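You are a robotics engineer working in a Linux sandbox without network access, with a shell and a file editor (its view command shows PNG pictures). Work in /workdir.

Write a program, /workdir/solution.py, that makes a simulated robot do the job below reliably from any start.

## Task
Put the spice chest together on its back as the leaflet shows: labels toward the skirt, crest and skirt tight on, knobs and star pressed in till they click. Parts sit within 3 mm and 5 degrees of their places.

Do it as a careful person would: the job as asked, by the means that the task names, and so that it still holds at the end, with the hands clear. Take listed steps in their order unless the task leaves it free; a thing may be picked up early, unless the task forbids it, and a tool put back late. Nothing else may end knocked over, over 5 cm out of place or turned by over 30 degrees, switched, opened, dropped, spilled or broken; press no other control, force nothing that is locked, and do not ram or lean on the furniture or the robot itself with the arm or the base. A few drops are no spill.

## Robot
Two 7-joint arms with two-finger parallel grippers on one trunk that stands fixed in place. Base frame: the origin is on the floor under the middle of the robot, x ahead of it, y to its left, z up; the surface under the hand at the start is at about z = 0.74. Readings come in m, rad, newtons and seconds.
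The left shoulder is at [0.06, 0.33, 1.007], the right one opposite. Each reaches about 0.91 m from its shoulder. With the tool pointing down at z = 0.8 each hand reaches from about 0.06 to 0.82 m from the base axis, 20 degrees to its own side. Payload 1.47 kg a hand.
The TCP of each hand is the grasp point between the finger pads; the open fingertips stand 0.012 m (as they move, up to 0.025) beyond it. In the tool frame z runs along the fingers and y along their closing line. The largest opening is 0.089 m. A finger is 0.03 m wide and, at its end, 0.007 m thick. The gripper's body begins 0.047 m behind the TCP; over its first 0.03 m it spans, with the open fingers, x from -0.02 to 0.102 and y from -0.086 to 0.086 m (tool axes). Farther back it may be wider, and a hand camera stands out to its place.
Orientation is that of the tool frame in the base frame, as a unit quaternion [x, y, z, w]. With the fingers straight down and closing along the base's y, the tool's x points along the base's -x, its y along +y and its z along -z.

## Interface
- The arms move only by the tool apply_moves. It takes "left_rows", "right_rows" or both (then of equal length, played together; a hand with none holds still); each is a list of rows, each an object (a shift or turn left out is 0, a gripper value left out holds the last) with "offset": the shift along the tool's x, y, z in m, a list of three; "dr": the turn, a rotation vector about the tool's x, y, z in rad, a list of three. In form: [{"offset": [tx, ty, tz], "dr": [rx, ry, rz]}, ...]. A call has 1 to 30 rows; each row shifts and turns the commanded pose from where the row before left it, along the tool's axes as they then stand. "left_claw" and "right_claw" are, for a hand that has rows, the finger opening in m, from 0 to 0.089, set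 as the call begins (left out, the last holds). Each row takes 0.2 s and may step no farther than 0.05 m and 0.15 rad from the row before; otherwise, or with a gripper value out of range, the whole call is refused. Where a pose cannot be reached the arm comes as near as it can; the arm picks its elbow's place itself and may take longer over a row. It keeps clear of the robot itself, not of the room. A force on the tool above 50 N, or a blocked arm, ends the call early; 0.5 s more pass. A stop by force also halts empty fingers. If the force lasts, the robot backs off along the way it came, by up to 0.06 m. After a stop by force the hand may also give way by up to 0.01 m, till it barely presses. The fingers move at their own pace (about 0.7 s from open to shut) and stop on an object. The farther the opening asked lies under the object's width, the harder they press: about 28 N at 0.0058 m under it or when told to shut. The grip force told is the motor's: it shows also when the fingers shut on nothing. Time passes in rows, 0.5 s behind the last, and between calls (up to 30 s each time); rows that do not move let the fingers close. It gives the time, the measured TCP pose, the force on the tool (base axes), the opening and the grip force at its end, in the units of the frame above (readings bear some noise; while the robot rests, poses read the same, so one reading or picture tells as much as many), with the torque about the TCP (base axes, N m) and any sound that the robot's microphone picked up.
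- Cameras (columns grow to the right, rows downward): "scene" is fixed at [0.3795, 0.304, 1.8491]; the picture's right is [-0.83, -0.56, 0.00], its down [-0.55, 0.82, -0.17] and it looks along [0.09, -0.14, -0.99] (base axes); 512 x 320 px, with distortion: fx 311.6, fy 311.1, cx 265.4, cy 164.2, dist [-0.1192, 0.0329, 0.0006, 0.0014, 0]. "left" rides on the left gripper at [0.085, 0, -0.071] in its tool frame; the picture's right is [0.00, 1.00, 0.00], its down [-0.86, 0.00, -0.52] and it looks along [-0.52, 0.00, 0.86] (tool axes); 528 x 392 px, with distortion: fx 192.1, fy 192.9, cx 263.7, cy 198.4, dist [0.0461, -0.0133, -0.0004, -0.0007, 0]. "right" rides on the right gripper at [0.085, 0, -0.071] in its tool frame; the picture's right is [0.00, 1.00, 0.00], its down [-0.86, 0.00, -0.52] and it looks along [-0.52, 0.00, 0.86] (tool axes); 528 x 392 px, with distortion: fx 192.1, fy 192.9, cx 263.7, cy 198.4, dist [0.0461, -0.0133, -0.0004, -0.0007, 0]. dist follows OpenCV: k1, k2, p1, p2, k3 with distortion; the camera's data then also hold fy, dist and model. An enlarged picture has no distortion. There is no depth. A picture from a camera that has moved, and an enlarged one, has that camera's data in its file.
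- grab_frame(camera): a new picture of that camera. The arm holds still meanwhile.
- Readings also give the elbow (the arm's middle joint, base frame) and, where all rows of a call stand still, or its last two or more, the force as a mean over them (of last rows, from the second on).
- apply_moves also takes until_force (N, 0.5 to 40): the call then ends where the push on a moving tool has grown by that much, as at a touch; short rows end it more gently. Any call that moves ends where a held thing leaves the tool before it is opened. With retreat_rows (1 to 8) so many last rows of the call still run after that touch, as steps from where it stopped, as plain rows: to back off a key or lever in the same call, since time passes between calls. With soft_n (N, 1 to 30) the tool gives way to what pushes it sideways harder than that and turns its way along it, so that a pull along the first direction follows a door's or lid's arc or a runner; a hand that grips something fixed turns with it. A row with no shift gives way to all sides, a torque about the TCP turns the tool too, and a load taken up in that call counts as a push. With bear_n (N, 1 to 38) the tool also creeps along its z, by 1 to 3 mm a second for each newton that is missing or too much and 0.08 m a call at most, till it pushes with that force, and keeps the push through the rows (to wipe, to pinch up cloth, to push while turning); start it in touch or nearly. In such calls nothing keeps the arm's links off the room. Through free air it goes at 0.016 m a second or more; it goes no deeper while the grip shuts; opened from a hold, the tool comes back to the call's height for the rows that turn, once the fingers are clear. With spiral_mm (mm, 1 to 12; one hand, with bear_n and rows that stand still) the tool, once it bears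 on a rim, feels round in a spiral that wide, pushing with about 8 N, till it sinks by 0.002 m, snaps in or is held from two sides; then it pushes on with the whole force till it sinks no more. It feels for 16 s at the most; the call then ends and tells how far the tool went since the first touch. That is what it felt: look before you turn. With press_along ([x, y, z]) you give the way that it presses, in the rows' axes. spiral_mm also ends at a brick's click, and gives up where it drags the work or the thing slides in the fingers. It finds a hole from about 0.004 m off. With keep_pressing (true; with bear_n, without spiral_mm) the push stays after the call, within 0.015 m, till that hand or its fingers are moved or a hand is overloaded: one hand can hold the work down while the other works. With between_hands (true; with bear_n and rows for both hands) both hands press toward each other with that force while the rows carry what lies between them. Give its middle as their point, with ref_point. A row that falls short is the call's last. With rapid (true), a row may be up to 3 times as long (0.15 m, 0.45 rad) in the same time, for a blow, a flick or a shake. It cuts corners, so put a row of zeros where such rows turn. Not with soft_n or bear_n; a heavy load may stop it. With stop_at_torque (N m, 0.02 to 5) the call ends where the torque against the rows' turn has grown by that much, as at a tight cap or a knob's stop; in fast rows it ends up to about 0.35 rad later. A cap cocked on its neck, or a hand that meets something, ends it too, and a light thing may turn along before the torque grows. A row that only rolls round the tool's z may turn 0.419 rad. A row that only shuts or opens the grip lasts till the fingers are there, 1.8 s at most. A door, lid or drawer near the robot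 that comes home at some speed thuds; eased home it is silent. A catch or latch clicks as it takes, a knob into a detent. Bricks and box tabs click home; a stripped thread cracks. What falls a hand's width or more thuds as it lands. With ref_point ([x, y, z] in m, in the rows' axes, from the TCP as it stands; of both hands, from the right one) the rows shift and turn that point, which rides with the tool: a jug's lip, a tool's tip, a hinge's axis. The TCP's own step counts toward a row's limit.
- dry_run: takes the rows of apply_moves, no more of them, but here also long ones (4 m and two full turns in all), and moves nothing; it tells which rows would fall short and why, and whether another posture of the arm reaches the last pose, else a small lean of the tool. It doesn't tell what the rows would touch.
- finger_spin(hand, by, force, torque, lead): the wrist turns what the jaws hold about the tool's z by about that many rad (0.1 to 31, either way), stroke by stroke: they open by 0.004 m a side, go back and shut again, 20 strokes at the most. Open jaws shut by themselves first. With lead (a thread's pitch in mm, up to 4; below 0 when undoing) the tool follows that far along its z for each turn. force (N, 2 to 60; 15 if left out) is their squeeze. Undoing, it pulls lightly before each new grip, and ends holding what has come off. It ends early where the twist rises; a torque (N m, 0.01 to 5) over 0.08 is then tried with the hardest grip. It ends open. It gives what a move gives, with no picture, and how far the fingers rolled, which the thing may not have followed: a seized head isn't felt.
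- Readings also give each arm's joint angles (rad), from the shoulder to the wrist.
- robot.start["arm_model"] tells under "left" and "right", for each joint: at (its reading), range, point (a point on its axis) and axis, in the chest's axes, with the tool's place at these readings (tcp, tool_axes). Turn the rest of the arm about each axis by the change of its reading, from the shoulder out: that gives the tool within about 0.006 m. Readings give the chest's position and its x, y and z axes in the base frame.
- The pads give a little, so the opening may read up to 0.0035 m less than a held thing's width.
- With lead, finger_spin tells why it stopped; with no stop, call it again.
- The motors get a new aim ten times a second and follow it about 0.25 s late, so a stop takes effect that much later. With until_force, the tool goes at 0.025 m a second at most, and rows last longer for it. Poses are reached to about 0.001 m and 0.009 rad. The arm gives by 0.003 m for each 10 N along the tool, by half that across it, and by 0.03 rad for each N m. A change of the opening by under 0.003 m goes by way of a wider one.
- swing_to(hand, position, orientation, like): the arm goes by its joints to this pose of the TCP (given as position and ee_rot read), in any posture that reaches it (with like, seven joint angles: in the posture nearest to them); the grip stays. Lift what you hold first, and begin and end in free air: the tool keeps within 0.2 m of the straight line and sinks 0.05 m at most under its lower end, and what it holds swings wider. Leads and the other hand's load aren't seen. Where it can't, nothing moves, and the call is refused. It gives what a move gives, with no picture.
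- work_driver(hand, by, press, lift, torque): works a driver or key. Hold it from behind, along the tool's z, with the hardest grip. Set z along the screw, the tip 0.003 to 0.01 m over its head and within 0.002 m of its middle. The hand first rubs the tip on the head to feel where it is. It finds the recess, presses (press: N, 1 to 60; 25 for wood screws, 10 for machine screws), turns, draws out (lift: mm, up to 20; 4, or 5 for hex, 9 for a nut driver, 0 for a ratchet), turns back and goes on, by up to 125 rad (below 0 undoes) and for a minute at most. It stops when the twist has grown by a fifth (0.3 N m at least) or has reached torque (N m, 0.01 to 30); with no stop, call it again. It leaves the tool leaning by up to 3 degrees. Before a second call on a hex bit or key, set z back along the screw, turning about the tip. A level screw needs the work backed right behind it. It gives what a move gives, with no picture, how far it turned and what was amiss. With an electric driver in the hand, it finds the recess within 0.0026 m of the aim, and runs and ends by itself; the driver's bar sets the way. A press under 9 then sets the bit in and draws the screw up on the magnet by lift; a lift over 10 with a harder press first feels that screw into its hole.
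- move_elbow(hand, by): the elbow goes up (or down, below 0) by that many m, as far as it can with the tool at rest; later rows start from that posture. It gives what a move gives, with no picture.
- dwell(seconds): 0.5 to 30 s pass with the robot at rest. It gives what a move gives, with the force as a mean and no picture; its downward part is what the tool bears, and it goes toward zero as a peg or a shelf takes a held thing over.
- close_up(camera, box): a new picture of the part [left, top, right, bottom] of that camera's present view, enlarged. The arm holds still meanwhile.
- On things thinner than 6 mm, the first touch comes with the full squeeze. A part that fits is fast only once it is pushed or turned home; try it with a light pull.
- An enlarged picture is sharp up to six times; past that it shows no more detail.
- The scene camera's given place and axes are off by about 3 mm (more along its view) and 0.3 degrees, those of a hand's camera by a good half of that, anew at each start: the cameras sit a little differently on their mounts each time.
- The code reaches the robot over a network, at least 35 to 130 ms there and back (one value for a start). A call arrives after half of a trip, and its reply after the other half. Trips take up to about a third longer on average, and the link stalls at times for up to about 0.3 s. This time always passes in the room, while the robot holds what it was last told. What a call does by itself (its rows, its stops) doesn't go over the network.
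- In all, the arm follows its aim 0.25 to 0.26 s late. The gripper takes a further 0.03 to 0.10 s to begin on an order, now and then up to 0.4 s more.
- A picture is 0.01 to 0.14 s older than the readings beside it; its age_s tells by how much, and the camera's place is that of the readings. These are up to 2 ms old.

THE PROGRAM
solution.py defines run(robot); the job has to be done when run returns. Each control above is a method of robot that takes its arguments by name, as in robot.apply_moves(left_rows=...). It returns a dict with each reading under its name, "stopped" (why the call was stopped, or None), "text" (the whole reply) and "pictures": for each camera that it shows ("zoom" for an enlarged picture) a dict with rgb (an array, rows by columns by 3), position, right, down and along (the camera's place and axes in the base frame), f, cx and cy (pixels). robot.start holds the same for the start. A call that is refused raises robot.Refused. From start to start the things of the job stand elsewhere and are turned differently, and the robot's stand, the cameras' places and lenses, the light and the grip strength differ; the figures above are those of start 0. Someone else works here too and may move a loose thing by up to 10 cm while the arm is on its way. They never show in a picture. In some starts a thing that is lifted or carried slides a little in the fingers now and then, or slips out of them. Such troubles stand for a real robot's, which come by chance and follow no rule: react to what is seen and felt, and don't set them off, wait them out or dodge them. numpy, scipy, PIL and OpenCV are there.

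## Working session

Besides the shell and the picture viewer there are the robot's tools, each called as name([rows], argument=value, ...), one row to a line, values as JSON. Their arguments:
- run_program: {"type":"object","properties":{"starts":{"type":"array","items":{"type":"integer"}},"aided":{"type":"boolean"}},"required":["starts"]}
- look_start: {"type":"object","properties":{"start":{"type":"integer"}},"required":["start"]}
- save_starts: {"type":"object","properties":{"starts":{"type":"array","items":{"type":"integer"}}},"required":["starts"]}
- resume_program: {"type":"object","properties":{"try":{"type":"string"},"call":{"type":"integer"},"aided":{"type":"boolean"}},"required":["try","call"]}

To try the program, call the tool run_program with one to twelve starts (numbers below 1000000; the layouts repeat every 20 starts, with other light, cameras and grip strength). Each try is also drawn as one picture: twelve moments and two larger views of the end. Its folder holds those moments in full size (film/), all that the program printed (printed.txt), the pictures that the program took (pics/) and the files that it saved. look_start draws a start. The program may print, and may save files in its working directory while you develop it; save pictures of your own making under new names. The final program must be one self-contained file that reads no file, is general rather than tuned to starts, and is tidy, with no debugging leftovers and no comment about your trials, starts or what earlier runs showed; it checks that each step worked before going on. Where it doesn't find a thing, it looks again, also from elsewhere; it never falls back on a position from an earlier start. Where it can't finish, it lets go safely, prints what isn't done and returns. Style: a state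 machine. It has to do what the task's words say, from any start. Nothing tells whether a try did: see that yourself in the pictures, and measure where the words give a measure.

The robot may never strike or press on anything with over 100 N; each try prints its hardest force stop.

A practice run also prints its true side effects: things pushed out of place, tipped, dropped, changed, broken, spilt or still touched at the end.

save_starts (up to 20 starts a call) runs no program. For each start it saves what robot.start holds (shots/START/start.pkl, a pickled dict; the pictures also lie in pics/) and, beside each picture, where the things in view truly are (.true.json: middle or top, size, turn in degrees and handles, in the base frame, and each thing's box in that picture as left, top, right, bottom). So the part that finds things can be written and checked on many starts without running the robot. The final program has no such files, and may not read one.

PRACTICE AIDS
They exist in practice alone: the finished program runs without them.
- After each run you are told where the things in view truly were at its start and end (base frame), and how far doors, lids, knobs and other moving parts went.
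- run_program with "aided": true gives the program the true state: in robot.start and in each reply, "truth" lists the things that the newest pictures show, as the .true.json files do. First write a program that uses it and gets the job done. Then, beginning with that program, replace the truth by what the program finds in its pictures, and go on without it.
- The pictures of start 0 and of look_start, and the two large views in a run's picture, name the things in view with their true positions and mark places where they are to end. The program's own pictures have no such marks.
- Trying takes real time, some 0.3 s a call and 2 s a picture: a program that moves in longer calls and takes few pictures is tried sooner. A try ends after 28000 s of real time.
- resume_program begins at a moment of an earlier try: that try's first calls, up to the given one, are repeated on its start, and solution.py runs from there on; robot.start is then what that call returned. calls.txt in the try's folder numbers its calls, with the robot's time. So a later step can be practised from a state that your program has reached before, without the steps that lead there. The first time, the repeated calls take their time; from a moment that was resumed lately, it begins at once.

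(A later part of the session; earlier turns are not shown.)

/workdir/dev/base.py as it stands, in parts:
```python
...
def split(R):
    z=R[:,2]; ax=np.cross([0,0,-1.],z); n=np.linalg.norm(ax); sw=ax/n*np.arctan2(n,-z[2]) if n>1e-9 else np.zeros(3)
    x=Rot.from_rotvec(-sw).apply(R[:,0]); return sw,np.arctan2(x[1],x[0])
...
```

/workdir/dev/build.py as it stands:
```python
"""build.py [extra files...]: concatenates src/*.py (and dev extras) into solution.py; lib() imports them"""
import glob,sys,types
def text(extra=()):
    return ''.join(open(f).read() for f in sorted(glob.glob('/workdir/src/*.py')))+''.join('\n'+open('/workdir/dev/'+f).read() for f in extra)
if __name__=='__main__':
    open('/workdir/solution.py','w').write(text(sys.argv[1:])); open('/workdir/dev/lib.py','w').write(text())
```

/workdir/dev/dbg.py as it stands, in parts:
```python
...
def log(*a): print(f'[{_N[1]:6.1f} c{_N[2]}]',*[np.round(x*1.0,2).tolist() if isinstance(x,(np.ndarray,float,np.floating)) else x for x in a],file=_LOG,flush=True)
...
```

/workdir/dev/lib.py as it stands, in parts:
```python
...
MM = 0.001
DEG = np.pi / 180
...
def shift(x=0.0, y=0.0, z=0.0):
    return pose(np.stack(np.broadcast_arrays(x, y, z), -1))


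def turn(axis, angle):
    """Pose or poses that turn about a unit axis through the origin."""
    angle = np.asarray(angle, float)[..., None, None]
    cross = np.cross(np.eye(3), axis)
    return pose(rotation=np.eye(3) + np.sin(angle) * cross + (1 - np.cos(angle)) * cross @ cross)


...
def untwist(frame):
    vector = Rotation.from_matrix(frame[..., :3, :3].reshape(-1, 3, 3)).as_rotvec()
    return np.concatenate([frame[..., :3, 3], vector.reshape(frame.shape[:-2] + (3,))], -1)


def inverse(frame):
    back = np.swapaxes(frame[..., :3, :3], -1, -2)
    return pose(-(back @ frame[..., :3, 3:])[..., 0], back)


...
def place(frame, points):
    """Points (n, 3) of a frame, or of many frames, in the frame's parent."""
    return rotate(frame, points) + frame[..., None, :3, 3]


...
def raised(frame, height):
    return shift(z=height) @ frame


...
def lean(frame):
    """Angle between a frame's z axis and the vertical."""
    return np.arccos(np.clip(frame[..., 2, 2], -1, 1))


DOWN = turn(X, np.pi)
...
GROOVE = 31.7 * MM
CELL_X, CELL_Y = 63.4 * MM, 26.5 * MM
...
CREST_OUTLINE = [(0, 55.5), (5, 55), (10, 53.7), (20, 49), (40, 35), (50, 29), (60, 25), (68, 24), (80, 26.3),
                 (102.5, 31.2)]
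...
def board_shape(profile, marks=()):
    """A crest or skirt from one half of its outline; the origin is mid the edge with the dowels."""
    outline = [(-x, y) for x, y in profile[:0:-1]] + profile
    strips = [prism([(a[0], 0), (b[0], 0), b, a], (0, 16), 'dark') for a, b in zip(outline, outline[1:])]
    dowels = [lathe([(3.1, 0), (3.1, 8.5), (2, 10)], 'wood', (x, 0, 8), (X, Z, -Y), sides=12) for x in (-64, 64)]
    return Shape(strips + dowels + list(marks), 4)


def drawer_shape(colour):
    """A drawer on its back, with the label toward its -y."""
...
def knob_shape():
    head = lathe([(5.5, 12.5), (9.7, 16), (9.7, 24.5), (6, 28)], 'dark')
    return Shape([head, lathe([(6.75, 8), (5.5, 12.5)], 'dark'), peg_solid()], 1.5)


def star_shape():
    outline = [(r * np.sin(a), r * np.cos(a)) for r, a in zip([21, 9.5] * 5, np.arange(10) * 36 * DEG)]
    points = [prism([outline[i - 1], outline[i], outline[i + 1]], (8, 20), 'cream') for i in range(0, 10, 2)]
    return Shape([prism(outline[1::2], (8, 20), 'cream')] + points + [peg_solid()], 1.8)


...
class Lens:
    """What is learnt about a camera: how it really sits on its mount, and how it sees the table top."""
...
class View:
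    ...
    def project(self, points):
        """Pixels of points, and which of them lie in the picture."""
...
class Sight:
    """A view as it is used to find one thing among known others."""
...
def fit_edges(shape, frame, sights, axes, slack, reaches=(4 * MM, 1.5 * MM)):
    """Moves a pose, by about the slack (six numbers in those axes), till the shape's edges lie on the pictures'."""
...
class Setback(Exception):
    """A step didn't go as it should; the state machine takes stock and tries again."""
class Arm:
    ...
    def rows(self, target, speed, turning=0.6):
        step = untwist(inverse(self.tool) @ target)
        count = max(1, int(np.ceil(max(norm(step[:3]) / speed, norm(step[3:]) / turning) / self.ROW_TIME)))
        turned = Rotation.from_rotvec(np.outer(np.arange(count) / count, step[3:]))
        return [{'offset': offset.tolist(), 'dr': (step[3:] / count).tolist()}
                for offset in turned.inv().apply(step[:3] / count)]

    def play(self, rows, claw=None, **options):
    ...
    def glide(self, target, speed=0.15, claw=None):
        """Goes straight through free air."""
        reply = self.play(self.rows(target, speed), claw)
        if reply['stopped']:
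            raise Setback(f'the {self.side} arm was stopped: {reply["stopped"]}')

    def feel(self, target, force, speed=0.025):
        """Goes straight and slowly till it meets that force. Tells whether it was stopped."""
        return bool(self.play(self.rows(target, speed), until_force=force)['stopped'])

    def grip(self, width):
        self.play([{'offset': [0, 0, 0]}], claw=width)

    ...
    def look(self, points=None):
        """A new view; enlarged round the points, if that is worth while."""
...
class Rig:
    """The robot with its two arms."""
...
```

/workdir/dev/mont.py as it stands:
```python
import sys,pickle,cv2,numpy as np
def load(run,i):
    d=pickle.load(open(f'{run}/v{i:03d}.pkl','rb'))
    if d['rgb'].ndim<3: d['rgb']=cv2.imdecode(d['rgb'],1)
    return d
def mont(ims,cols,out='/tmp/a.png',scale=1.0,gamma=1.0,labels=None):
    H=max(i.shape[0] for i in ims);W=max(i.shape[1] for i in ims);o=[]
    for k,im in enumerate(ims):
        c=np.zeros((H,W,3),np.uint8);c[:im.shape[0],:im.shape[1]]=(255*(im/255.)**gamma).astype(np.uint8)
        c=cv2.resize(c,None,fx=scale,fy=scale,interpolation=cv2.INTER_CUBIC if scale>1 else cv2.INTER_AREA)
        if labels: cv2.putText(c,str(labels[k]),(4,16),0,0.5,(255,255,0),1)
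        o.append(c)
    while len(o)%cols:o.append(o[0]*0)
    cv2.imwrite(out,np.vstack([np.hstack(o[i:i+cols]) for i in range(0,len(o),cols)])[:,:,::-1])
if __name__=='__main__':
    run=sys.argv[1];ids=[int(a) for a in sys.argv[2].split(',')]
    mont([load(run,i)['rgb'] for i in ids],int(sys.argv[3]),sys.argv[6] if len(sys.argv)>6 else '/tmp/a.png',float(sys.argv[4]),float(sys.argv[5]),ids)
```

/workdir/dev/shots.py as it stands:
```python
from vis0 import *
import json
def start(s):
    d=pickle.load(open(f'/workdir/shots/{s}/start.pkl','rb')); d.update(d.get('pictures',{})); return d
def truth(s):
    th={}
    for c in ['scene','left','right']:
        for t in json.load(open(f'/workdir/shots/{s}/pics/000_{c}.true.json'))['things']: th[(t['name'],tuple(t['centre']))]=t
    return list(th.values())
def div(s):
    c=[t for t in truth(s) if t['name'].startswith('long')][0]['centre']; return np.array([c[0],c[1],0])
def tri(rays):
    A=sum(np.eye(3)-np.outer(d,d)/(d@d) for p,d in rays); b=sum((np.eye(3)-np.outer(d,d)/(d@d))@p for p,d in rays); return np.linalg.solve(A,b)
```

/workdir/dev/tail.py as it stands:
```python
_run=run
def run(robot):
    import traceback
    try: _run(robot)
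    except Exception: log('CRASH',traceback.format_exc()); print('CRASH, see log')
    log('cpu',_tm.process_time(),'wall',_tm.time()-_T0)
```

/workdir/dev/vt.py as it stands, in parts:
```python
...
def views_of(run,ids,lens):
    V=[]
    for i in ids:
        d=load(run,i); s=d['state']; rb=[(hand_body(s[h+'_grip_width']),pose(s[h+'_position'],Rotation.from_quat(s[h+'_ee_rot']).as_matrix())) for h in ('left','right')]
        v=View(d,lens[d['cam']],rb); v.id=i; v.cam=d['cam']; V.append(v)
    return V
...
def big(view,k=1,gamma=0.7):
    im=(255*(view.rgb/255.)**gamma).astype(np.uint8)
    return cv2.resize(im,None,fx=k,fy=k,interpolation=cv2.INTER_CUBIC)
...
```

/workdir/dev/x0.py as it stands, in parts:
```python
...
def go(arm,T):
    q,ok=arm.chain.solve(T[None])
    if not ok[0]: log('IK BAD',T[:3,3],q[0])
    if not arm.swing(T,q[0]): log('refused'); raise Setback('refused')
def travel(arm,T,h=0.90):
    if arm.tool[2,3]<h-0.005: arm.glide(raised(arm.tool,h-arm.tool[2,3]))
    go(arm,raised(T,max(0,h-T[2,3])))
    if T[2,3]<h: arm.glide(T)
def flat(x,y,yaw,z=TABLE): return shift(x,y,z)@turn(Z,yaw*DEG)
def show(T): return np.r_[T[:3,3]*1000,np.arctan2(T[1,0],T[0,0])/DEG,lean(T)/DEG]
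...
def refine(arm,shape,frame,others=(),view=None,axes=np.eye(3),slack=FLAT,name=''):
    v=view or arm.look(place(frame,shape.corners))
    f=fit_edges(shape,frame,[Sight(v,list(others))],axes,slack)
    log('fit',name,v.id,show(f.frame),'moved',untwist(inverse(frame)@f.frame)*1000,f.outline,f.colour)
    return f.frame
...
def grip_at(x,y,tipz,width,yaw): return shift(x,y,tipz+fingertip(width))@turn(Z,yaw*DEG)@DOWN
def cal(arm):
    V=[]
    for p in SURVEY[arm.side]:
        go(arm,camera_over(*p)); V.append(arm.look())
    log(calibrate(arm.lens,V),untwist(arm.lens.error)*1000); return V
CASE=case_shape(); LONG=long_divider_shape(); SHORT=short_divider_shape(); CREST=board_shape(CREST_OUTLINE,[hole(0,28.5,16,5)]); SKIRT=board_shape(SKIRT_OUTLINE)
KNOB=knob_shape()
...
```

```bash
cd /workdir && cat >> dev/x0.py <<'EOF'
import os
START=int(os.getcwd().split('start')[-1])
STAR=star_shape(); STILL=[{'offset':[0,0,0]}]
def true_frame(rig,name,near):
    r=rig.robot.grab_frame(camera='left'); T=[t for t in r['truth'] if name in t['name']]
    t=min(T,key=lambda t:np.hypot(t['centre'][0]-near[0,3],t['centre'][1]-near[1,3]))
    F=flat(t['centre'][0],t['centre'][1],t['yaw'],near[2,3])
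    return F@shift(y={'crest':-.0228,'skirt':-.0125}.get(name,0))
def pick(arm,shape,frame,G,opening,hover=.05,name='?'):
    for k in range(2):
        travel(arm,raised(frame@G,hover)); arm.grip(opening)
        frame=refine(arm,shape,frame)
        arm.glide(raised(frame@G,hover*.6))
        hit=arm.feel(frame@G,6); hold=inverse(arm.tool)@frame
        if not hit: arm.grip(0)
        log('width',arm.width*1000,hit)
        arm.glide(raised(arm.tool,.08),.1)
        if not hit and .003<arm.width<opening-.003: break
        arm.glide(raised(arm.tool,.08)); frame=true_frame(arm.rig,name,frame)
    hold[1,3]=inverse(G)[1,3]
    refine(arm,shape,arm.tool@hold,(),arm.look(place(arm.tool@hold,shape.corners)),arm.tool[:3,:3],np.array([3,.7,2,10,40,15])*MM,'held')
    return hold
def bring(arm,shape,hold,case,seat,height,others=()):
    travel(arm,raised(case@seat@inverse(hold),height+.012))
    v=arm.look()
    case=refine(arm,CASE,case,[(shape,arm.tool@hold)]+[(s,case@f) for s,f in others],v,name='case')
    arm.glide(raised(case@seat@inverse(hold),height)); log('err',untwist(inverse(case@seat)@arm.tool@hold)*1000)
    return case
def say(tag,arm,T): log(tag,'at',untwist(inverse(T)@arm.tool)*1000,'F',arm.force,'T',arm.torque,'w',arm.width*1000)
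EOF
cat > dev/x1.py <<'EOF'
def dividers(L,case,offs):
    done=[]
    for (shape,frame,seat,G),off in zip(((LONG,flat(.704,.485,-90,.748),shift(z=.006)@turn(Z,np.pi),grip_at(0,0,.034,.006,0)),
                        (SHORT,flat(.66,.485,-90,.748),shift(GROOVE,0,.006)@turn(Z,-90*DEG),grip_at(.0265,0,.034,.006,0)),
                        (SHORT,flat(.616,.485,-90,.748),shift(-GROOVE,0,.006)@turn(Z,-90*DEG),grip_at(.0265,0,.034,.006,0))),offs):
        hold=pick(L,shape,frame,G,.024,name='divider')
        case=bring(L,shape,hold,case,seat@shift(off[0]*MM,off[1]*MM),.061,done)
        T=case@seat@inverse(hold); To=case@seat@shift(off[0]*MM,off[1]*MM)@inverse(hold)
        hit=L.feel(raised(To,-.002),8); say(f'insert {off} {hit}',L,T)
        for k in range(3):
            if L.tool[2,3]-T[2,3]<.002: break
            L.play(STILL*3,bear_n=10,spiral_mm=4); say('spiral',L,T)
        L.grip(.024); L.glide(raised(L.tool,.07))
        done.append((shape,seat)); v=L.look(); case=refine(L,CASE,case,[],v); refine(L,shape,case@seat,[(CASE,case)],v,slack=np.array([2,2,3,10,10,10])*MM)
    return case,done
def board(L,case,done,shape,frame,seat,w,name):
    G=grip_at(0,w/2,.004,w,180)
    hold=pick(L,shape,frame,G,w+.016,name=name)
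    park=seat@shift(y=.022)
    case=bring(L,shape,hold,case,park,.03,done)
    T=case@park@inverse(hold)
    hit=L.feel(raised(T,-.002),5); say(f'set {hit}',L,T)
    L.grip(w+.006); L.glide(raised(L.tool,.08))
    if shape is CREST:
        L.grip(0)
        P=lambda gap:case@seat@grip_at(0,w+.007+gap,.003,0,180)
        L.glide(raised(P(.03),.03)); L.feel(P(.03),6); log('push',L.feel(P(.010),6),L.force); L.glide(P(.02)); L.glide(raised(L.tool,.08))
    L.grip(.089)
    S=case@seat@grip_at(0,-.015-.002+.0445,.008,w+.015,180)
    L.glide(raised(S,.07)); hit=L.feel(S,6); say(f'down {hit}',L,S)
    if hit: raise Setback('hit')
    S2=case@seat@grip_at(0,(w-.015)/2,.008,w+.015,180)
    L.play(L.rows(S2,.02)+STILL*6,claw=0); say('squeezed',L,S2)
    L.play(STILL*10); say('held',L,S2)
    L.grip(L.width+.008); L.glide(raised(L.tool,.08))
    # light pull: drag the case away from the board by a finger inside the end cell
    L.grip(0); v=L.look(); case=refine(L,CASE,case,[(s,case@f) for s,f in done],v); b=refine(L,shape,case@seat,[(CASE,case)],v); log('gap',untwist(inverse(case@seat)@b)*1000)
    P=lambda y:case@seat@grip_at(0,y,.045,0,180)
    L.glide(raised(P(-.04),.04)); L.feel(P(-.04),6); hit=L.feel(P(-.062+.007-.012),15); say(f'dragged {hit}',L,P(-.055)); L.glide(P(-.05)); L.glide(raised(L.tool,.09))
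    case=true_frame(L.rig,'case',case); b=true_frame(L.rig,name,b); log('gap after drag',untwist(inverse(case@seat)@b)*1000,show(case))
    return case
def peg(L,shape,frame,G,w,goal,off,name):
    hold=pick(L,shape,frame,G,w+.016,name=name)
    T=goal@inverse(hold); To=shift(off*MM)@T
    travel(L,raised(To,.013)); L.look()
    hit=L.feel(raised(To,-.001),4); say(f'touch {hit}',L,T)
    if off: L.play(STILL*3,bear_n=8,spiral_mm=5); say('spiral',L,T)
    for n in (6,10,14,18,22,27,32):
        r=L.play(STILL*6,bear_n=n); say(f'bear {n}',L,T)
        if 'click' in r['text']: break
    L.feel(raised(L.tool,.002),5); say('pulled',L,T)
    L.grip(w+.012); L.glide(raised(L.tool,.06)); L.look()
def run(robot):
    rig=Rig(robot); L=rig.left
    go(rig.right,shift(.30,-.50,1.10)@turn(Z,-40*DEG)@DOWN)
    cal(L)
    case=flat(.602,.191,97); crest=flat(.528,.46,106)@shift(y=-.0228); skirt=flat(.419,.499,88)@shift(y=-.0125)
    BROWN=drawer_shape('brown'); brown=flat(.551,-.086,-177)
    if START==14:
        case,done=dividers(L,case,[(1.5,0),(0,0),(0,1.5)])
        case=board(L,case,done,CREST,crest,shift(y=.065),.056,'crest')
    if START==34:
        case,done=dividers(L,case,[(0,0),(1.5,0),(0,0)])
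        G=grip_at(0,0,.059,.050,180)
        hold=pick(L,BROWN,brown,G,.066,name='brown')
        seat=shift(CELL_X,-CELL_Y,.006)
        G2=seat@shift(.0015,.0015)
        case=bring(L,BROWN,hold,case,G2,.061,done); T=case@seat@inverse(hold)
        hit=L.feel(raised(case@G2@inverse(hold),.012),8); say(f'drawer {hit}',L,T)
        if hit: L.play(STILL*3,bear_n=10,spiral_mm=4); say('spiral',L,T)
        L.grip(.058); L.glide(raised(L.tool,.07)); v=L.look(); refine(L,BROWN,case@seat,[(CASE,case)],v,slack=np.array([2,2,6,10,10,10])*MM)
    if START==54:
        travel(L,raised(brown@grip_at(0,0,.059,.05,180),.05)); brown=refine(L,BROWN,brown)
        peg(L,KNOB,flat(.437,.234,0),grip_at(0,0,.013,.0194,0),.0194,brown@shift(0,.004,.060)@turn(Z,140*DEG),2.5,'knob')
        travel(L,raised(crest@grip_at(0,.028,.01,.05,0),.07)); crest=refine(L,CREST,crest)
        peg(L,STAR,flat(.4223,.0782,-2.1),grip_at(0,.002,.010,.038,0),.038,crest@shift(0,.0285,.008)@turn(Z,-72*DEG),0,'star')
        G=grip_at(0,.0575,.030,.015,180)
        travel(L,raised(case@G,.06)); L.grip(.04); case=refine(L,CASE,case); L.feel(case@G,6); L.grip(0); say('case grip',L,case@G)
        L.glide(raised(L.tool,.02),.04); L.play(STILL*3); say('lifted',L,case@G); L.look()
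        L.glide(raised(shift(0,.06)@L.tool@turn(Z,.7),0),.08); say('moved',L,case@G); L.look()
        L.feel(raised(L.tool,-.022),8); say('down',L,case@G); L.grip(.04); L.glide(raised(L.tool,.08))
EOF
python dev/build.py dbg.py x0.py x1.py tail.py
```

```text
(no output)
```

run_program(starts=[14,34,54], aided=true)

```text
start 14: the program ran to its end; ended at 151 s after 96 calls; force stops 0; side effects: chest case is still touched; picture: runs/010_start14/film.png
truly, at the start (base frame, m): black spice chest case middle [0.602, 0.191, 0.771], turned 97.0 degrees; long slotted divider middle [0.704, 0.485, 0.776], turned -90.0 degrees; short slotted divider middle [0.616, 0.485, 0.776], turned -90.0 degrees; short slotted divider middle [0.66, 0.485, 0.776], turned -90.0 degrees; red spice drawer middle [0.744, -0.022, 0.774], turned -178.0 degrees; yellow spice drawer middle [0.579, -0.165, 0.774], turned 1.0 degrees; green spice drawer middle [0.858, -0.165, 0.774], turned 162.0 degrees; blue spice drawer middle [0.484, -0.251, 0.774], turned -28.0 degrees; cream spice drawer middle [0.662, -0.196, 0.774], turned -79.0 degrees; brown spice drawer middle [0.551, -0.086, 0.774], turned -177.0 degrees; arched crest board middle [0.528, 0.46, 0.748], turned 106.0 degrees; scalloped skirt board middle [0.419, 0.499, 0.748], turned 88.0 degrees; wooden drawer knob middle [0.36, -0.089, 0.754], turned -54.0 degrees; wooden drawer knob middle [0.437, 0.234, 0.754], turned -31.0 degrees; wooden drawer knob middle [0.375, -0.241, 0.754], turned 149.0 degrees; wooden drawer knob middle [0.586, -0.223, 0.754], turned -121.0 degrees
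truly, at the end (base frame, m): black spice chest case middle [0.608, 0.188, 0.771], turned 97.0 degrees; long slotted divider middle [0.608, 0.188, 0.774], turned -83.0 degrees; short slotted divider middle [0.612, 0.157, 0.774], turned 7.0 degrees; short slotted divider middle [0.604, 0.219, 0.774], turned 7.0 degrees; red spice drawer middle [0.744, -0.022, 0.774], turned -178.0 degrees; yellow spice drawer middle [0.579, -0.165, 0.774], turned 1.0 degrees; green spice drawer middle [0.858, -0.165, 0.774], turned 162.0 degrees; blue spice drawer middle [0.484, -0.251, 0.774], turned -28.0 degrees; cream spice drawer middle [0.662, -0.196, 0.774], turned -79.0 degrees; brown spice drawer middle [0.551, -0.086, 0.774], turned -177.0 degrees; arched crest board middle [0.51, 0.179, 0.748], turned 97.0 degrees; scalloped skirt board middle [0.419, 0.499, 0.748], turned 88.0 degrees; wooden drawer knob middle [0.36, -0.089, 0.754], turned -54.0 degrees; wooden drawer knob middle [0.437, 0.234, 0.754], turned -31.0 degrees; wooden drawer knob middle [0.375, -0.241, 0.754], turned 149.0 degrees; wooden drawer knob middle [0.586, -0.223, 0.754], turned -121.0 degrees
CRASH, see log

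start 34: the program ran to its end; ended at 211 s after 90 calls; force stops 0; side effects: none; picture: runs/010_start34/film.png
truly, at the start (base frame, m): black spice chest case middle [0.602, 0.191, 0.771], turned 97.0 degrees; long slotted divider middle [0.704, 0.485, 0.776], turned -90.0 degrees; short slotted divider middle [0.616, 0.485, 0.776], turned -90.0 degrees; short slotted divider middle [0.66, 0.485, 0.776], turned -90.0 degrees; red spice drawer middle [0.744, -0.022, 0.774], turned -178.0 degrees; yellow spice drawer middle [0.579, -0.165, 0.774], turned 1.0 degrees; green spice drawer middle [0.858, -0.165, 0.774], turned 162.0 degrees; blue spice drawer middle [0.484, -0.251, 0.774], turned -28.0 degrees; cream spice drawer middle [0.662, -0.196, 0.774], turned -79.0 degrees; brown spice drawer middle [0.551, -0.086, 0.774], turned -177.0 degrees; arched crest board middle [0.528, 0.46, 0.748], turned 106.0 degrees; scalloped skirt board middle [0.419, 0.499, 0.748], turned 88.0 degrees; wooden drawer knob middle [0.36, -0.089, 0.754], turned -54.0 degrees; wooden drawer knob middle [0.437, 0.234, 0.754], turned -31.0 degrees; wooden drawer knob middle [0.375, -0.241, 0.754], turned 149.0 degrees; wooden drawer knob middle [0.586, -0.223, 0.754], turned -121.0 degrees
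truly, at the end (base frame, m): black spice chest case middle [0.587, 0.243, 0.771], turned 123.0 degrees; long slotted divider middle [0.587, 0.242, 0.774], turned -57.0 degrees; short slotted divider middle [0.57, 0.321, 0.805], turned 29.0 degrees; short slotted divider middle [0.569, 0.269, 0.774], turned 33.0 degrees; red spice drawer middle [0.744, -0.022, 0.774], turned -178.0 degrees; yellow spice drawer middle [0.579, -0.165, 0.774], turned 1.0 degrees; green spice drawer middle [0.858, -0.165, 0.774], turned 162.0 degrees; blue spice drawer middle [0.484, -0.251, 0.774], turned -28.0 degrees; cream spice drawer middle [0.662, -0.196, 0.774], turned -79.0 degrees; brown spice drawer middle [0.607, 0.243, 0.813], turned 116.0 degrees; arched crest board middle [0.528, 0.46, 0.748], turned 106.0 degrees; scalloped skirt board middle [0.419, 0.499, 0.748], turned 88.0 degrees; wooden drawer knob middle [0.36, -0.089, 0.754], turned -54.0 degrees; wooden drawer knob middle [0.437, 0.234, 0.754], turned -31.0 degrees; wooden drawer knob middle [0.375, -0.241, 0.754], turned 149.0 degrees; wooden drawer knob middle [0.586, -0.223, 0.754], turned -121.0 degrees

start 54: the program ran to its end; ended at 128 s after 86 calls; force stops 0; side effects: none; picture: runs/010_start54/film.png
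truly, at the start (base frame, m): black spice chest case middle [0.602, 0.191, 0.771], turned 97.0 degrees; long slotted divider middle [0.704, 0.485, 0.776], turned -90.0 degrees; short slotted divider middle [0.616, 0.485, 0.776], turned -90.0 degrees; short slotted divider middle [0.66, 0.485, 0.776], turned -90.0 degrees; red spice drawer middle [0.744, -0.022, 0.774], turned -178.0 degrees; yellow spice drawer middle [0.579, -0.165, 0.774], turned 1.0 degrees; green spice drawer middle [0.858, -0.165, 0.774], turned 162.0 degrees; blue spice drawer middle [0.484, -0.251, 0.774], turned -28.0 degrees; cream spice drawer middle [0.662, -0.196, 0.774], turned -79.0 degrees; brown spice drawer middle [0.551, -0.086, 0.774], turned -177.0 degrees; arched crest board middle [0.528, 0.46, 0.748], turned 106.0 degrees; scalloped skirt board middle [0.419, 0.499, 0.748], turned 88.0 degrees; wooden drawer knob middle [0.36, -0.089, 0.754], turned -54.0 degrees; wooden drawer knob middle [0.437, 0.234, 0.754], turned -31.0 degrees; wooden drawer knob middle [0.375, -0.241, 0.754], turned 149.0 degrees; wooden drawer knob middle [0.586, -0.223, 0.754], turned -121.0 degrees
truly, at the end (base frame, m): black spice chest case middle [0.594, 0.211, 0.771], turned 57.0 degrees; long slotted divider middle [0.704, 0.485, 0.776], turned -90.0 degrees; short slotted divider middle [0.616, 0.485, 0.776], turned -90.0 degrees; short slotted divider middle [0.66, 0.485, 0.776], turned -90.0 degrees; red spice drawer middle [0.744, -0.022, 0.774], turned -178.0 degrees; yellow spice drawer middle [0.579, -0.165, 0.774], turned 1.0 degrees; green spice drawer middle [0.858, -0.165, 0.774], turned 162.0 degrees; blue spice drawer middle [0.484, -0.251, 0.774], turned -28.0 degrees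; cream spice drawer middle [0.662, -0.196, 0.774], turned -79.0 degrees; brown spice drawer middle [0.55, -0.089, 0.774], turned -178.0 degrees; arched crest board middle [0.531, 0.46, 0.748], turned 106.0 degrees; scalloped skirt board middle [0.419, 0.499, 0.748], turned 88.0 degrees; wooden drawer knob middle [0.36, -0.089, 0.754], turned -54.0 degrees; wooden drawer knob middle [0.551, -0.093, 0.816], turned -73.0 degrees; wooden drawer knob middle [0.375, -0.241, 0.754], turned 149.0 degrees; wooden drawer knob middle [0.586, -0.223, 0.754], turned -121.0 degrees
```

```bash
cd /workdir && for s in 14 34 54; do echo == $s; grep -v "fit \|width" runs/010_start$s/log.txt | sed 's/the commanded pose now lies.*tool got//; s/the force on the tool changed by as much as was asked/TOUCH/' | cut -c1-330; done
```

```text
== 14
[  15.4 c11] False [-0.75, 2.01, -0.02, -1.08, 1.72, -2.32]
[  35.5 c25] err [-0.42, -0.11, 60.53, -1.15, -1.34, -0.1]
[  38.7 c26] insert (1.5, 0) False at [2.08, 0.19, -0.64, 0.17, 2.83, 0.1] F [-1.1, 0.6, 3.6] T [0.04, 0.09, -0.01] w 6.1
[  58.3 c44] err [0.73, 1.15, 60.72, 4.33, -0.11, -1.98]
[  59.6 c45]    reply apply_moves stopped in row 4 (left hand): TOUCH;  [] F [0.5, -0.5, -1.1] T [-0.01, 0.0, 0.03] w 0.01
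[  59.6 c45] insert (0, 0) True at [0.75, -0.04, -55.02, 4.32, 0.13, 2.0] F [0.5, -0.5, -1.1] T [-0.01, 0.0, 0.03] w 6.1
[  80.0 c46]    reply apply_moves None ['the left tool went since the first touch: [0.0003, 0.0011, -0.001]'] F [0.3, 2.8, 7.2] T [0.01, -0.01, -0.21] w 0.01
[  80.0 c46] spiral at [0.92, -1.53, 0.18, 4.08, 4.12, -3.99] F [0.3, 2.8, 7.2] T [0.01, -0.01, -0.21] w 6.1
[ 100.4 c64] err [0.57, 0.66, 60.75, 1.04, -4.57, 4.56]
[ 101.7 c65]    reply apply_moves stopped in row 4 (left hand): TOUCH;  [] F [1.8, -1.3, 0.9] T [-0.01, -0.04, 0.03] w 0.01
[ 101.7 c65] insert (0, 1.5) True at [1.2, -1.34, -56.17, 0.92, 6.57, 5.43] F [1.8, -1.3, 0.9] T [-0.01, -0.04, 0.03] w 6.0
[ 113.6 c66]    reply apply_moves stopped in row 3 (left hand): it sank and bears again, or is held from two sides; the commanded pose is now the measured one ['the left tool went since the first touch: [-0.0025, -0.0062, -0.0551]'] F [0.0, 0.3, 1.2] T [-0.02, -0.03, -0.03] w 0.01
[ 113.6 c66] spiral at [-1.81, 4.27, -0.37, 12.77, 9.3, 7.44] F [0.0, 0.3, 1.2] T [-0.02, -0.03, -0.03] w 6.0
[ 135.1 c84] err [0.7, 0.66, 30.19, 1.45, -1.4, 0.07]
[ 136.9 c85]    reply apply_moves stopped in row 6 (left hand): TOUCH;  [] F [0.2, 0.1, 0.6] T [0.01, -0.01, 0.0] w 0.06
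[ 136.9 c85] set True at [-0.76, 0.43, -11.42, 1.37, -1.23, -0.07] F [0.2, 0.1, 0.6] T [0.01, -0.01, 0.0] w 56.2
[ 144.4 c91] push False [-2.5, -0.2, 0.0]
[ 150.6 c96]    reply apply_moves stopped in row 7 (left hand): TOUCH;  [] F [0.6, -0.4, 3.1] T [0.04, -0.11, 0.02] w 0.09
[ 150.6 c96] down True at [-0.45, -1.24, -47.95, 6.97, 1.83, -3.83] F [0.6, -0.4, 3.1] T [0.04, -0.11, 0.02] w 89.0
[ 150.6 c96] CRASH Traceback (most recent call last):
  File "solution.py", line 1104, in run
    try: _run(robot)
         ~~~~^^^^^^^
  File "solution.py", line 1079, in run
    case=board(L,case,done,CREST,crest,shift(y=.065),.056,'crest')
  File "solution.py", line 1049, in board
    if hit: raise Setback('hit')
            ^^^^^^^^^^^^^^^^^^^^
<run_path>.Setback: hit

[ 150.6 c96] cpu 6.21 wall 229.86
== 34
[  15.9 c11] False [-1.04, 0.6, -3.65, -0.69, -0.83, -1.15]
[  37.6 c25] err [-0.36, -0.57, 61.72, 1.24, -1.06, -4.5]
[  40.8 c26] insert (0, 0) False at [0.69, -0.93, -0.63, 1.24, 1.04, 0.19] F [-1.4, -0.5, 4.6] T [0.02, 0.05, 0.0] w 6.0
[  59.1 c44] err [0.42, -0.49, 62.04, 1.16, -0.25, 3.64]
[  60.5 c45]    reply apply_moves stopped in row 4 (left hand): TOUCH;  [] F [-0.5, 1.0, 0.5] T [-0.01, -0.01, 0.02] w 0.01
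[  60.5 c45] insert (1.5, 0) True at [2.29, 0.46, -54.85, 1.16, 0.24, -3.64] F [-0.5, 1.0, 0.5] T [-0.01, -0.01, 0.02] w 6.2
[  72.1 c46]    reply apply_moves stopped in row 3 (left hand): it sank and bears again, or is held from two sides; the commanded pose is now the measured one ['the left tool went since the first touch: [0.0017, -0.0041, -0.0121]'] F [0.2, 0.6, -0.1] T [-0.04, -0.01, -0.02] w 0.01
[  72.1 c46] spiral at [3.4, 4.46, -42.76, -6.36, -102.53, -11.74] F [0.2, 0.6, -0.1] T [-0.04, -0.01, -0.02] w 6.2
[  89.3 c47]    reply apply_moves None ['the left tool went since the first touch: [0.0021, 0.005, -0.0026]'] F [-4.5, 1.4, 9.3] T [0.08, 0.07, -0.07] w 0.01
[  89.3 c47] spiral at [6.23, -0.41, -39.95, -0.25, -104.17, -41.83] F [-4.5, 1.4, 9.3] T [0.08, 0.07, -0.07] w 6.2
[ 106.1 c48]    reply apply_moves None ['the left tool went since the first touch: [0.0008, -0.0036, -0.0004]'] F [3.5, 1.7, 6.9] T [0.08, -0.02, -0.05] w 0.01
[ 106.1 c48] spiral at [6.44, 3.55, -39.46, 1.12, -94.16, -82.08] F [3.5, 1.7, 6.9] T [0.08, -0.02, -0.05] w 6.2
[ 125.5 c65] err [1.04, -1.79, 65.75, -8.47, -4.48, -3.4]
[ 126.6 c66]    reply apply_moves stopped in row 3 (left hand): TOUCH;  [] F [0.2, 0.7, 1.2] T [-0.01, 0.02, 0.02] w 0.01
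[ 126.6 c66] insert (0, 0) True at [0.27, 0.96, -65.77, -4.32, 2.73, 3.45] F [0.2, 0.7, 1.2] T [-0.01, 0.02, 0.02] w 5.7
[ 137.9 c67]    reply apply_moves stopped in row 3 (left hand): it sank and bears again, or is held from two sides; the commanded pose is now the measured one ['the left tool went since the first touch: [-0.0022, 0.0057, -0.0098]'] F [0.0, 0.3, 1.7] T [0.01, -0.01, -0.02] w 0.01
[ 137.9 c67] spiral at [-1.04, -5.35, -55.87, 3.35, 9.17, 11.53] F [0.0, 0.3, 1.7] T [0.01, -0.01, -0.02] w 5.7
[ 155.1 c68]    reply apply_moves None ['the left tool went since the first touch: [-0.0002, 0.0006, -0.0002]'] F [2.3, -0.5, 8.3] T [-0.02, -0.01, 0.0] w 0.01
[ 155.1 c68] spiral at [-0.61, -5.6, -55.67, -3.2, 18.8, 17.55] F [2.3, -0.5, 8.3] T [-0.02, -0.01, 0.0] w 5.7
[ 171.9 c69]    reply apply_moves None ['the left tool went since the first touch: [-0.0003, 0.0006, -0.0002]'] F [1.8, 0.6, 7.9] T [0.05, -0.03, -0.02] w 0.01
[ 171.9 c69] spiral at [-1.02, -6.36, -55.47, -3.1, 16.81, 13.55] F [1.8, 0.6, 7.9] T [0.05, -0.03, -0.02] w 5.7
[ 189.3 c85] err [0.26, 0.49, 61.54, 4.74, 1.2, 2.19]
[ 190.5 c86]    reply apply_moves stopped in row 3 (left hand): TOUCH;  [] F [0.1, -1.8, 0.8] T [0.0, -0.03, 0.01] w 0.05
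[ 190.5 c86] drawer True at [-1.28, 1.38, -56.74, -4.55, -1.62, -2.21] F [0.1, -1.8, 0.8] T [0.0, -0.03, 0.01] w 49.9
[ 207.7 c87]    reply apply_moves None ['the left tool went since the first touch: [-0.0007, -0.0007, -0.0006]'] F [-0.2, 0.7, 8.2] T [0.15, -0.18, 0.0] w 0.05
[ 207.7 c87] spiral at [-0.67, 2.06, -55.74, 10.11, -9.18, 0.63] F [-0.2, 0.7, 8.2] T [0.15, -0.18, 0.0] w 49.9
[ 210.4 c90] cpu 6.2 wall 340.64
== 54
[  16.0 c11] True [0.6, 2.87, 0.45, 0.81, 4.1, -0.2]
[  41.6 c29]    reply apply_moves stopped in row 3 (left hand): TOUCH;  [] F [0.7, 0.6, 1.1] T [0.0, 0.03, 0.0] w 0.02
[  41.6 c29] touch True at [1.64, 0.19, -5.85, -2.32, -2.0, -0.48] F [0.7, 0.6, 1.1] T [0.0, 0.03, 0.0] w 19.1
[  53.4 c30]    reply apply_moves stopped in row 3 (left hand): it sank and bears again, or is held from two sides; the commanded pose is now the measured one ['the left tool went since the first touch: [-0.0057, 0.0024, -0.0058]'] F [0.8, -0.4, -1.2] T [0.02, 0.01, -0.01] w 0.02
[  53.4 c30] spiral at [-3.15, 2.12, -0.45, -2.95, -3.9, -0.48] F [0.8, -0.4, -1.2] T [0.02, 0.01, -0.01] w 19.1
[  55.1 c31] bear 6 at [-2.34, 1.87, 2.95, -4.23, 4.95, 1.43] F [-0.3, 0.7, 6.7] T [0.02, 0.04, 0.03] w 19.1
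[  56.9 c32] bear 10 at [-2.06, 1.91, 3.05, -2.96, 2.43, -0.47] F [-3.3, 2.5, 11.4] T [0.15, 0.11, 0.03] w 19.1
[  58.8 c33] bear 14 at [-2.06, 1.91, 3.15, -0.43, 3.7, -0.47] F [-2.9, 3.5, 13.9] T [0.25, 0.11, 0.06] w 19.1
[  60.5 c34] bear 18 at [-2.0, 1.99, 3.15, -0.43, 3.7, -0.47] F [-4.8, 4.9, 18.5] T [0.32, 0.17, 0.04] w 19.1
[  62.4 c35] bear 22 at [-2.0, 1.99, 3.15, 1.47, 3.07, -0.46] F [-7.2, 6.2, 21.4] T [0.4, 0.21, 0.02] w 19.1
[  64.1 c36] bear 27 at [-1.38, 2.15, 3.45, 0.2, 5.59, -0.46] F [-7.2, 6.7, 27.1] T [0.44, 0.29, 0.05] w 19.1
[  65.9 c37] bear 32 at [-1.3, 2.09, 3.45, 2.1, 4.96, -0.46] F [-10.2, 9.2, 32.6] T [0.56, 0.37, 0.04] w 19.1
[  67.0 c38]    reply apply_moves stopped in row 1 (left hand): TOUCH;  [] F [-0.2, -1.0, 0.8] T [0.03, 0.01, -0.02] w 0.02
[  67.0 c38] pulled at [-1.52, 2.13, 3.15, 1.47, 3.07, -0.46] F [-0.2, -1.0, 0.8] T [0.03, 0.01, -0.02] w 19.1
[  91.3 c60]    reply apply_moves stopped in row 3 (left hand): TOUCH;  [] F [0.5, 0.3, 0.2] T [0.0, -0.03, 0.02] w 0.04
[  91.3 c60] touch True at [-0.48, 0.54, -5.77, 2.24, 0.51, -1.84] F [0.5, 0.3, 0.2] T [0.0, -0.03, 0.02] w 37.9
[  93.1 c61]    reply apply_moves None ['heard: snap'] F [-2.0, -0.5, 4.5] T [0.04, 0.13, 0.02] w 0.04
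[  93.1 c61] bear 6 at [-0.42, 1.22, 0.23, 4.73, -0.82, -1.84] F [-2.0, -0.5, 4.5] T [0.04, 0.13, 0.02] w 37.9
[  94.8 c62] bear 10 at [-0.42, 1.22, 0.33, 1.66, 2.43, 0.07] F [-3.5, -0.5, 9.4] T [-0.03, 0.11, -0.02] w 37.9
[  96.7 c63] bear 14 at [-0.06, 1.22, 1.03, -0.84, 3.76, -1.85] F [-5.5, -0.5, 13.7] T [-0.07, 0.06, -0.01] w 37.9
[  98.5 c64] bear 18 at [-0.06, 1.22, 1.13, -2.17, 1.27, 0.07] F [-7.2, -1.6, 17.9] T [-0.18, 0.08, -0.03] w 37.9
[ 100.2 c65] bear 22 at [0.08, 1.19, 1.23, -4.66, 2.61, 0.07] F [-9.2, -0.7, 21.1] T [-0.27, 0.13, -0.02] w 37.9
[ 102.1 c66] bear 27 at [0.63, 1.44, 1.33, -4.66, 2.61, 1.98] F [-9.8, -2.8, 27.6] T [-0.25, 0.24, -0.05] w 37.9
[ 103.9 c67] bear 32 at [0.63, 1.44, 1.33, -4.66, 2.61, 1.98] F [-11.5, -3.0, 31.5] T [-0.25, 0.29, -0.06] w 37.9
[ 104.8 c68]    reply apply_moves stopped in row 1 (left hand): TOUCH;  ['heard: pop'] F [-0.6, 0.1, 1.0] T [-0.04, 0.01, -0.03] w 0.04
[ 104.8 c68] pulled at [1.13, 1.42, 1.23, -4.66, 2.61, 1.98] F [-0.6, 0.1, 1.0] T [-0.04, 0.01, -0.03] w 37.9
[ 117.3 c78] case grip at [1.2, -0.7, -0.13, -1.67, 4.15, -0.07] F [0.4, -1.2, 0.9] T [-0.05, 0.11, -0.11] w 14.8
[ 119.9 c80] lifted at [0.15, 0.38, -20.23, -7.32, 3.8, -1.56] F [-1.4, 0.3, -4.1] T [-0.05, 0.24, 0.03] w 14.8
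[ 122.7 c82] moved at [-57.47, -7.83, -21.13, -1.89, 7.11, 696.36] F [0.3, -1.0, -4.2] T [0.12, 0.23, 0.03] w 14.8
[ 124.4 c84] down at [-57.31, -7.51, -0.13, 3.87, 7.47, 696.36] F [0.4, 0.3, -1.4] T [0.25, -0.13, 0.07] w 14.8
[ 127.5 c86] cpu 5.45 wall 181.44
```

```bash
cd /workdir && grep "fit \|width" runs/010_start54/log.txt | cut -c1-200; ls runs/010_start54 | tr '\n' ' '; python dev/mont.py runs/010_start54 7,8,9,10,12,13,14,15,17 3 1.0 0.6
```

```text
[  22.4 c14] fit  6 [550.68, -87.0, 739.99, -176.97, 0.0] moved [0.37, 0.98, -0.01, -0.0, 0.0, 0.5] 0.9 0.92
[  28.3 c19] fit  7 [436.38, 233.72, 740.04, 0.01, 0.0] moved [-0.62, -0.28, 0.04, -0.0, -0.0, 0.17] 0.89 0.93
[  32.7 c22] width 19.1 False
[  34.3 c24] fit held 8 [436.77, 233.85, 821.38, 0.03, 0.82] moved [0.59, -0.5, 0.54, 1.6, -14.15, 0.35] 0.86 0.68
[  73.6 c45] fit  11 [550.85, 466.48, 740.21, 105.76, 0.0] moved [-0.07, -0.95, 0.21, 0.0, 0.0, -4.17] 0.76 0.93
[  79.4 c50] fit  12 [422.04, 78.03, 739.98, -2.14, 0.0] moved [-0.25, -0.18, -0.02, -0.0, 0.0, -0.65] 0.86 0.82
[  84.2 c53] width 37.9 False
[  85.7 c55] fit held 13 [421.01, 76.57, 820.0, -2.31, 0.13] moved [-0.54, -0.56, -0.58, -1.23, -0.14, -2.99] 0.84 0.6
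[ 112.8 c76] fit  16 [601.62, 191.04, 739.89, 97.13, 0.0] moved [0.08, 0.38, -0.11, 0.0, -0.0, 2.25] 0.86 0.92
calls.txt film film.png log.txt pics printed.txt solution.py v001.pkl v002.pkl v003.pkl v004.pkl v005.pkl v006.pkl v007.pkl v008.pkl v009.pkl v010.pkl v011.pkl v012.pkl v013.pkl v014.pkl v015.pkl v016.pkl v017.pkl v018.pkl 
```

View /tmp/a.png

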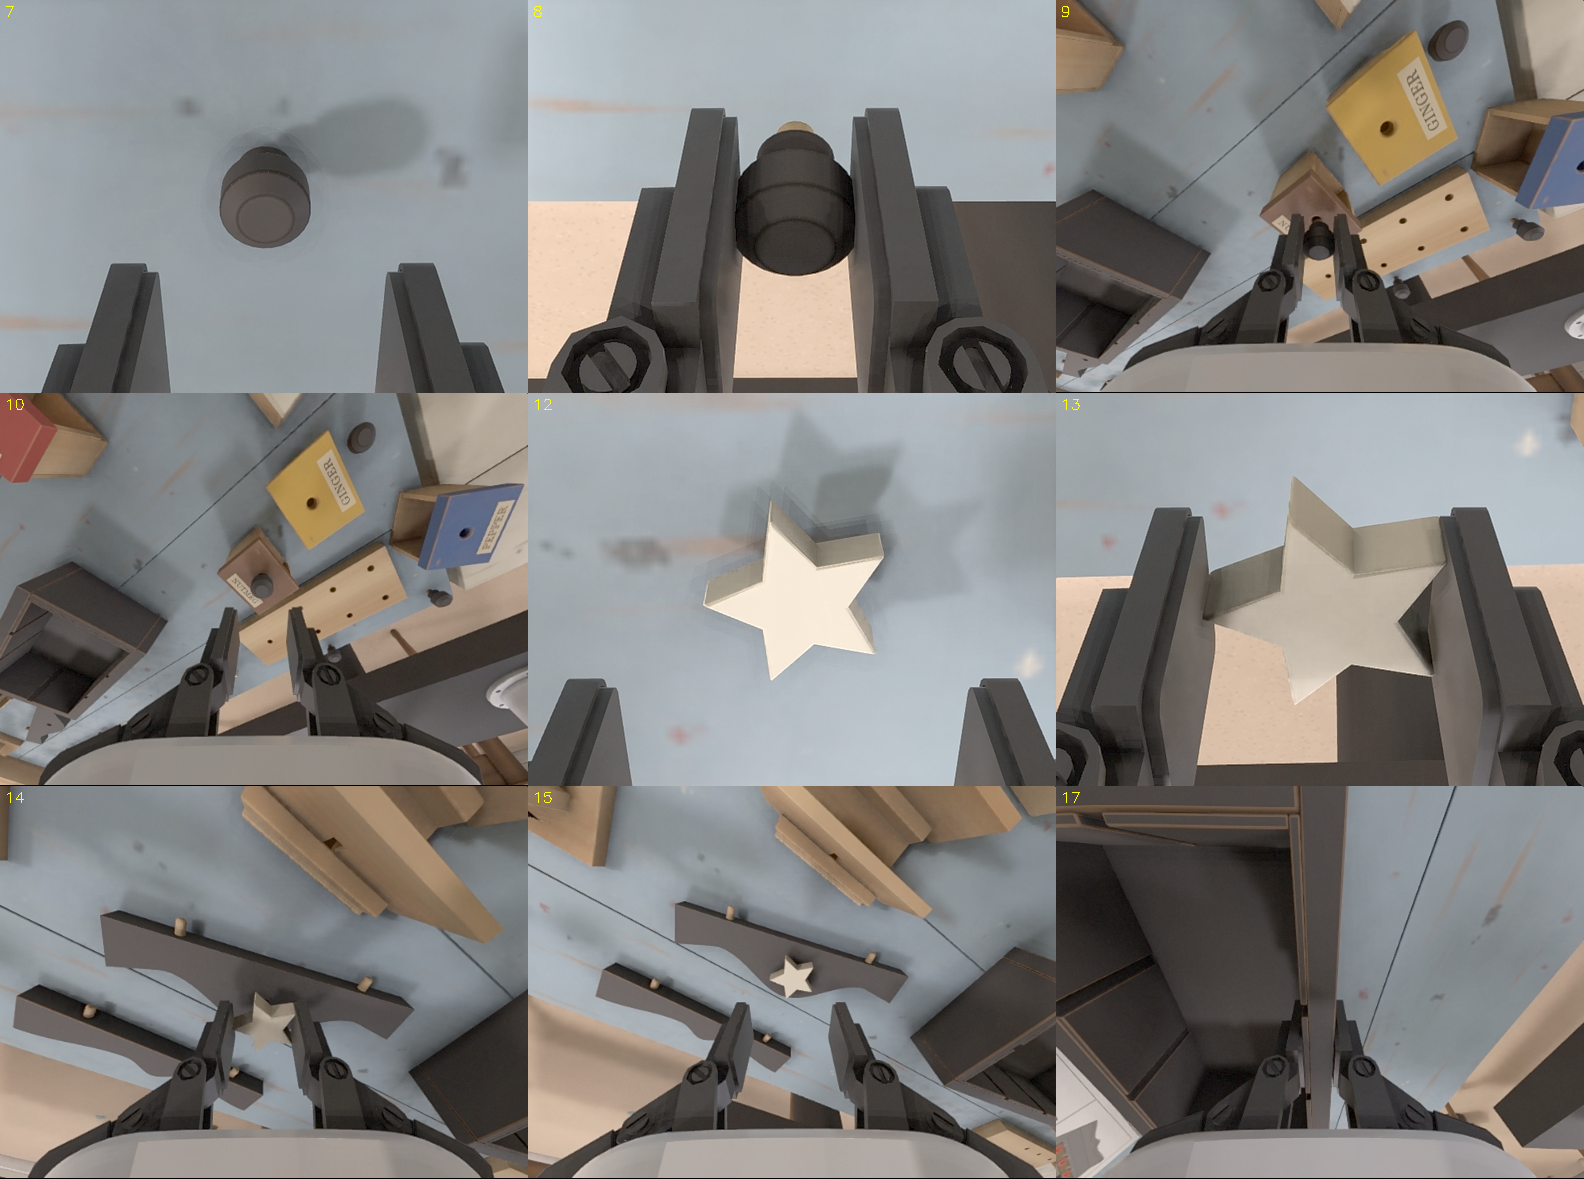

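```bash
cd /workdir && sed -n '28,40p;59,70p' runs/010_start54/calls.txt | cut -c1-220; cat > dev/m6.py <<'EOF'
from vt import *
run='/workdir/runs/010_start54'
d=load(run,10); lens={'left':Lens(*d['lens'])}
def show(T): return np.round(np.r_[T[:3,3]*1000,np.arctan2(T[1,0],T[0,0])/DEG,lean(T)/DEG],2)
v,w=views_of(run,[10,15],lens)
D=drawer_shape('brown'); K=knob_shape(); S=star_shape(); C=board_shape(CREST_OUTLINE)
f=fit_edges(D,shift(.55,-.089,.74)@turn(Z,-178*DEG),[Sight(v,[])],np.eye(3),np.array([3,3,.2,1,1,50])*MM); print(show(f.frame),f.outline)
k=fit_edges(K,f.frame@shift(0,.004,.061),[Sight(v,[(D,f.frame)])],np.eye(3),np.array([.2,.2,3,30,30,1])*MM); print(show(inverse(f.frame)@k.frame),k.outline)
ims=[]
for view,p in ((v,k.frame[:3,3]),(w,np.array([.526,.459,.755]))):
    u,vv=view.project(p)[0].astype(int); ims.append(cv2.resize(big(view,1,.6)[vv-40:vv+40,u-50:u+50],None,fx=6,fy=6,interpolation=cv2.INTER_CUBIC))
r2='/workdir/runs/009_start14'
ims.append(cv2.resize((255*(load(r2,29)['rgb']/255.)**.6).astype(np.uint8)[130:250,100:250],None,fx=4,fy=4,interpolation=cv2.INTER_CUBIC))
mont(ims,3)
EOF
cd dev && python m6.py
```

```text
28 40.3 s grab_frame
29 41.6 s apply_moves
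30 53.4 s apply_moves
31 55.1 s apply_moves
32 56.9 s apply_moves
33 58.8 s apply_moves
34 60.5 s apply_moves
35 62.4 s apply_moves
36 64.1 s apply_moves
37 65.9 s apply_moves
38 67.0 s apply_moves
39 68.0 s apply_moves
40 69.1 s apply_moves
59 90.0 s grab_frame
60 91.3 s apply_moves
61 93.1 s apply_moves
62 94.8 s apply_moves
63 96.7 s apply_moves
64 98.5 s apply_moves
65 100.2 s apply_moves
66 102.1 s apply_moves
67 103.9 s apply_moves
68 104.8 s apply_moves
69 105.8 s apply_moves
70 107.2 s apply_moves
[ 5.5000e+02 -8.9490e+01  7.4001e+02 -1.7800e+02  1.0000e-02] 0.8172511529912984
[-0.11  4.18 61.62  0.    0.99] 0.8723681379066972
```

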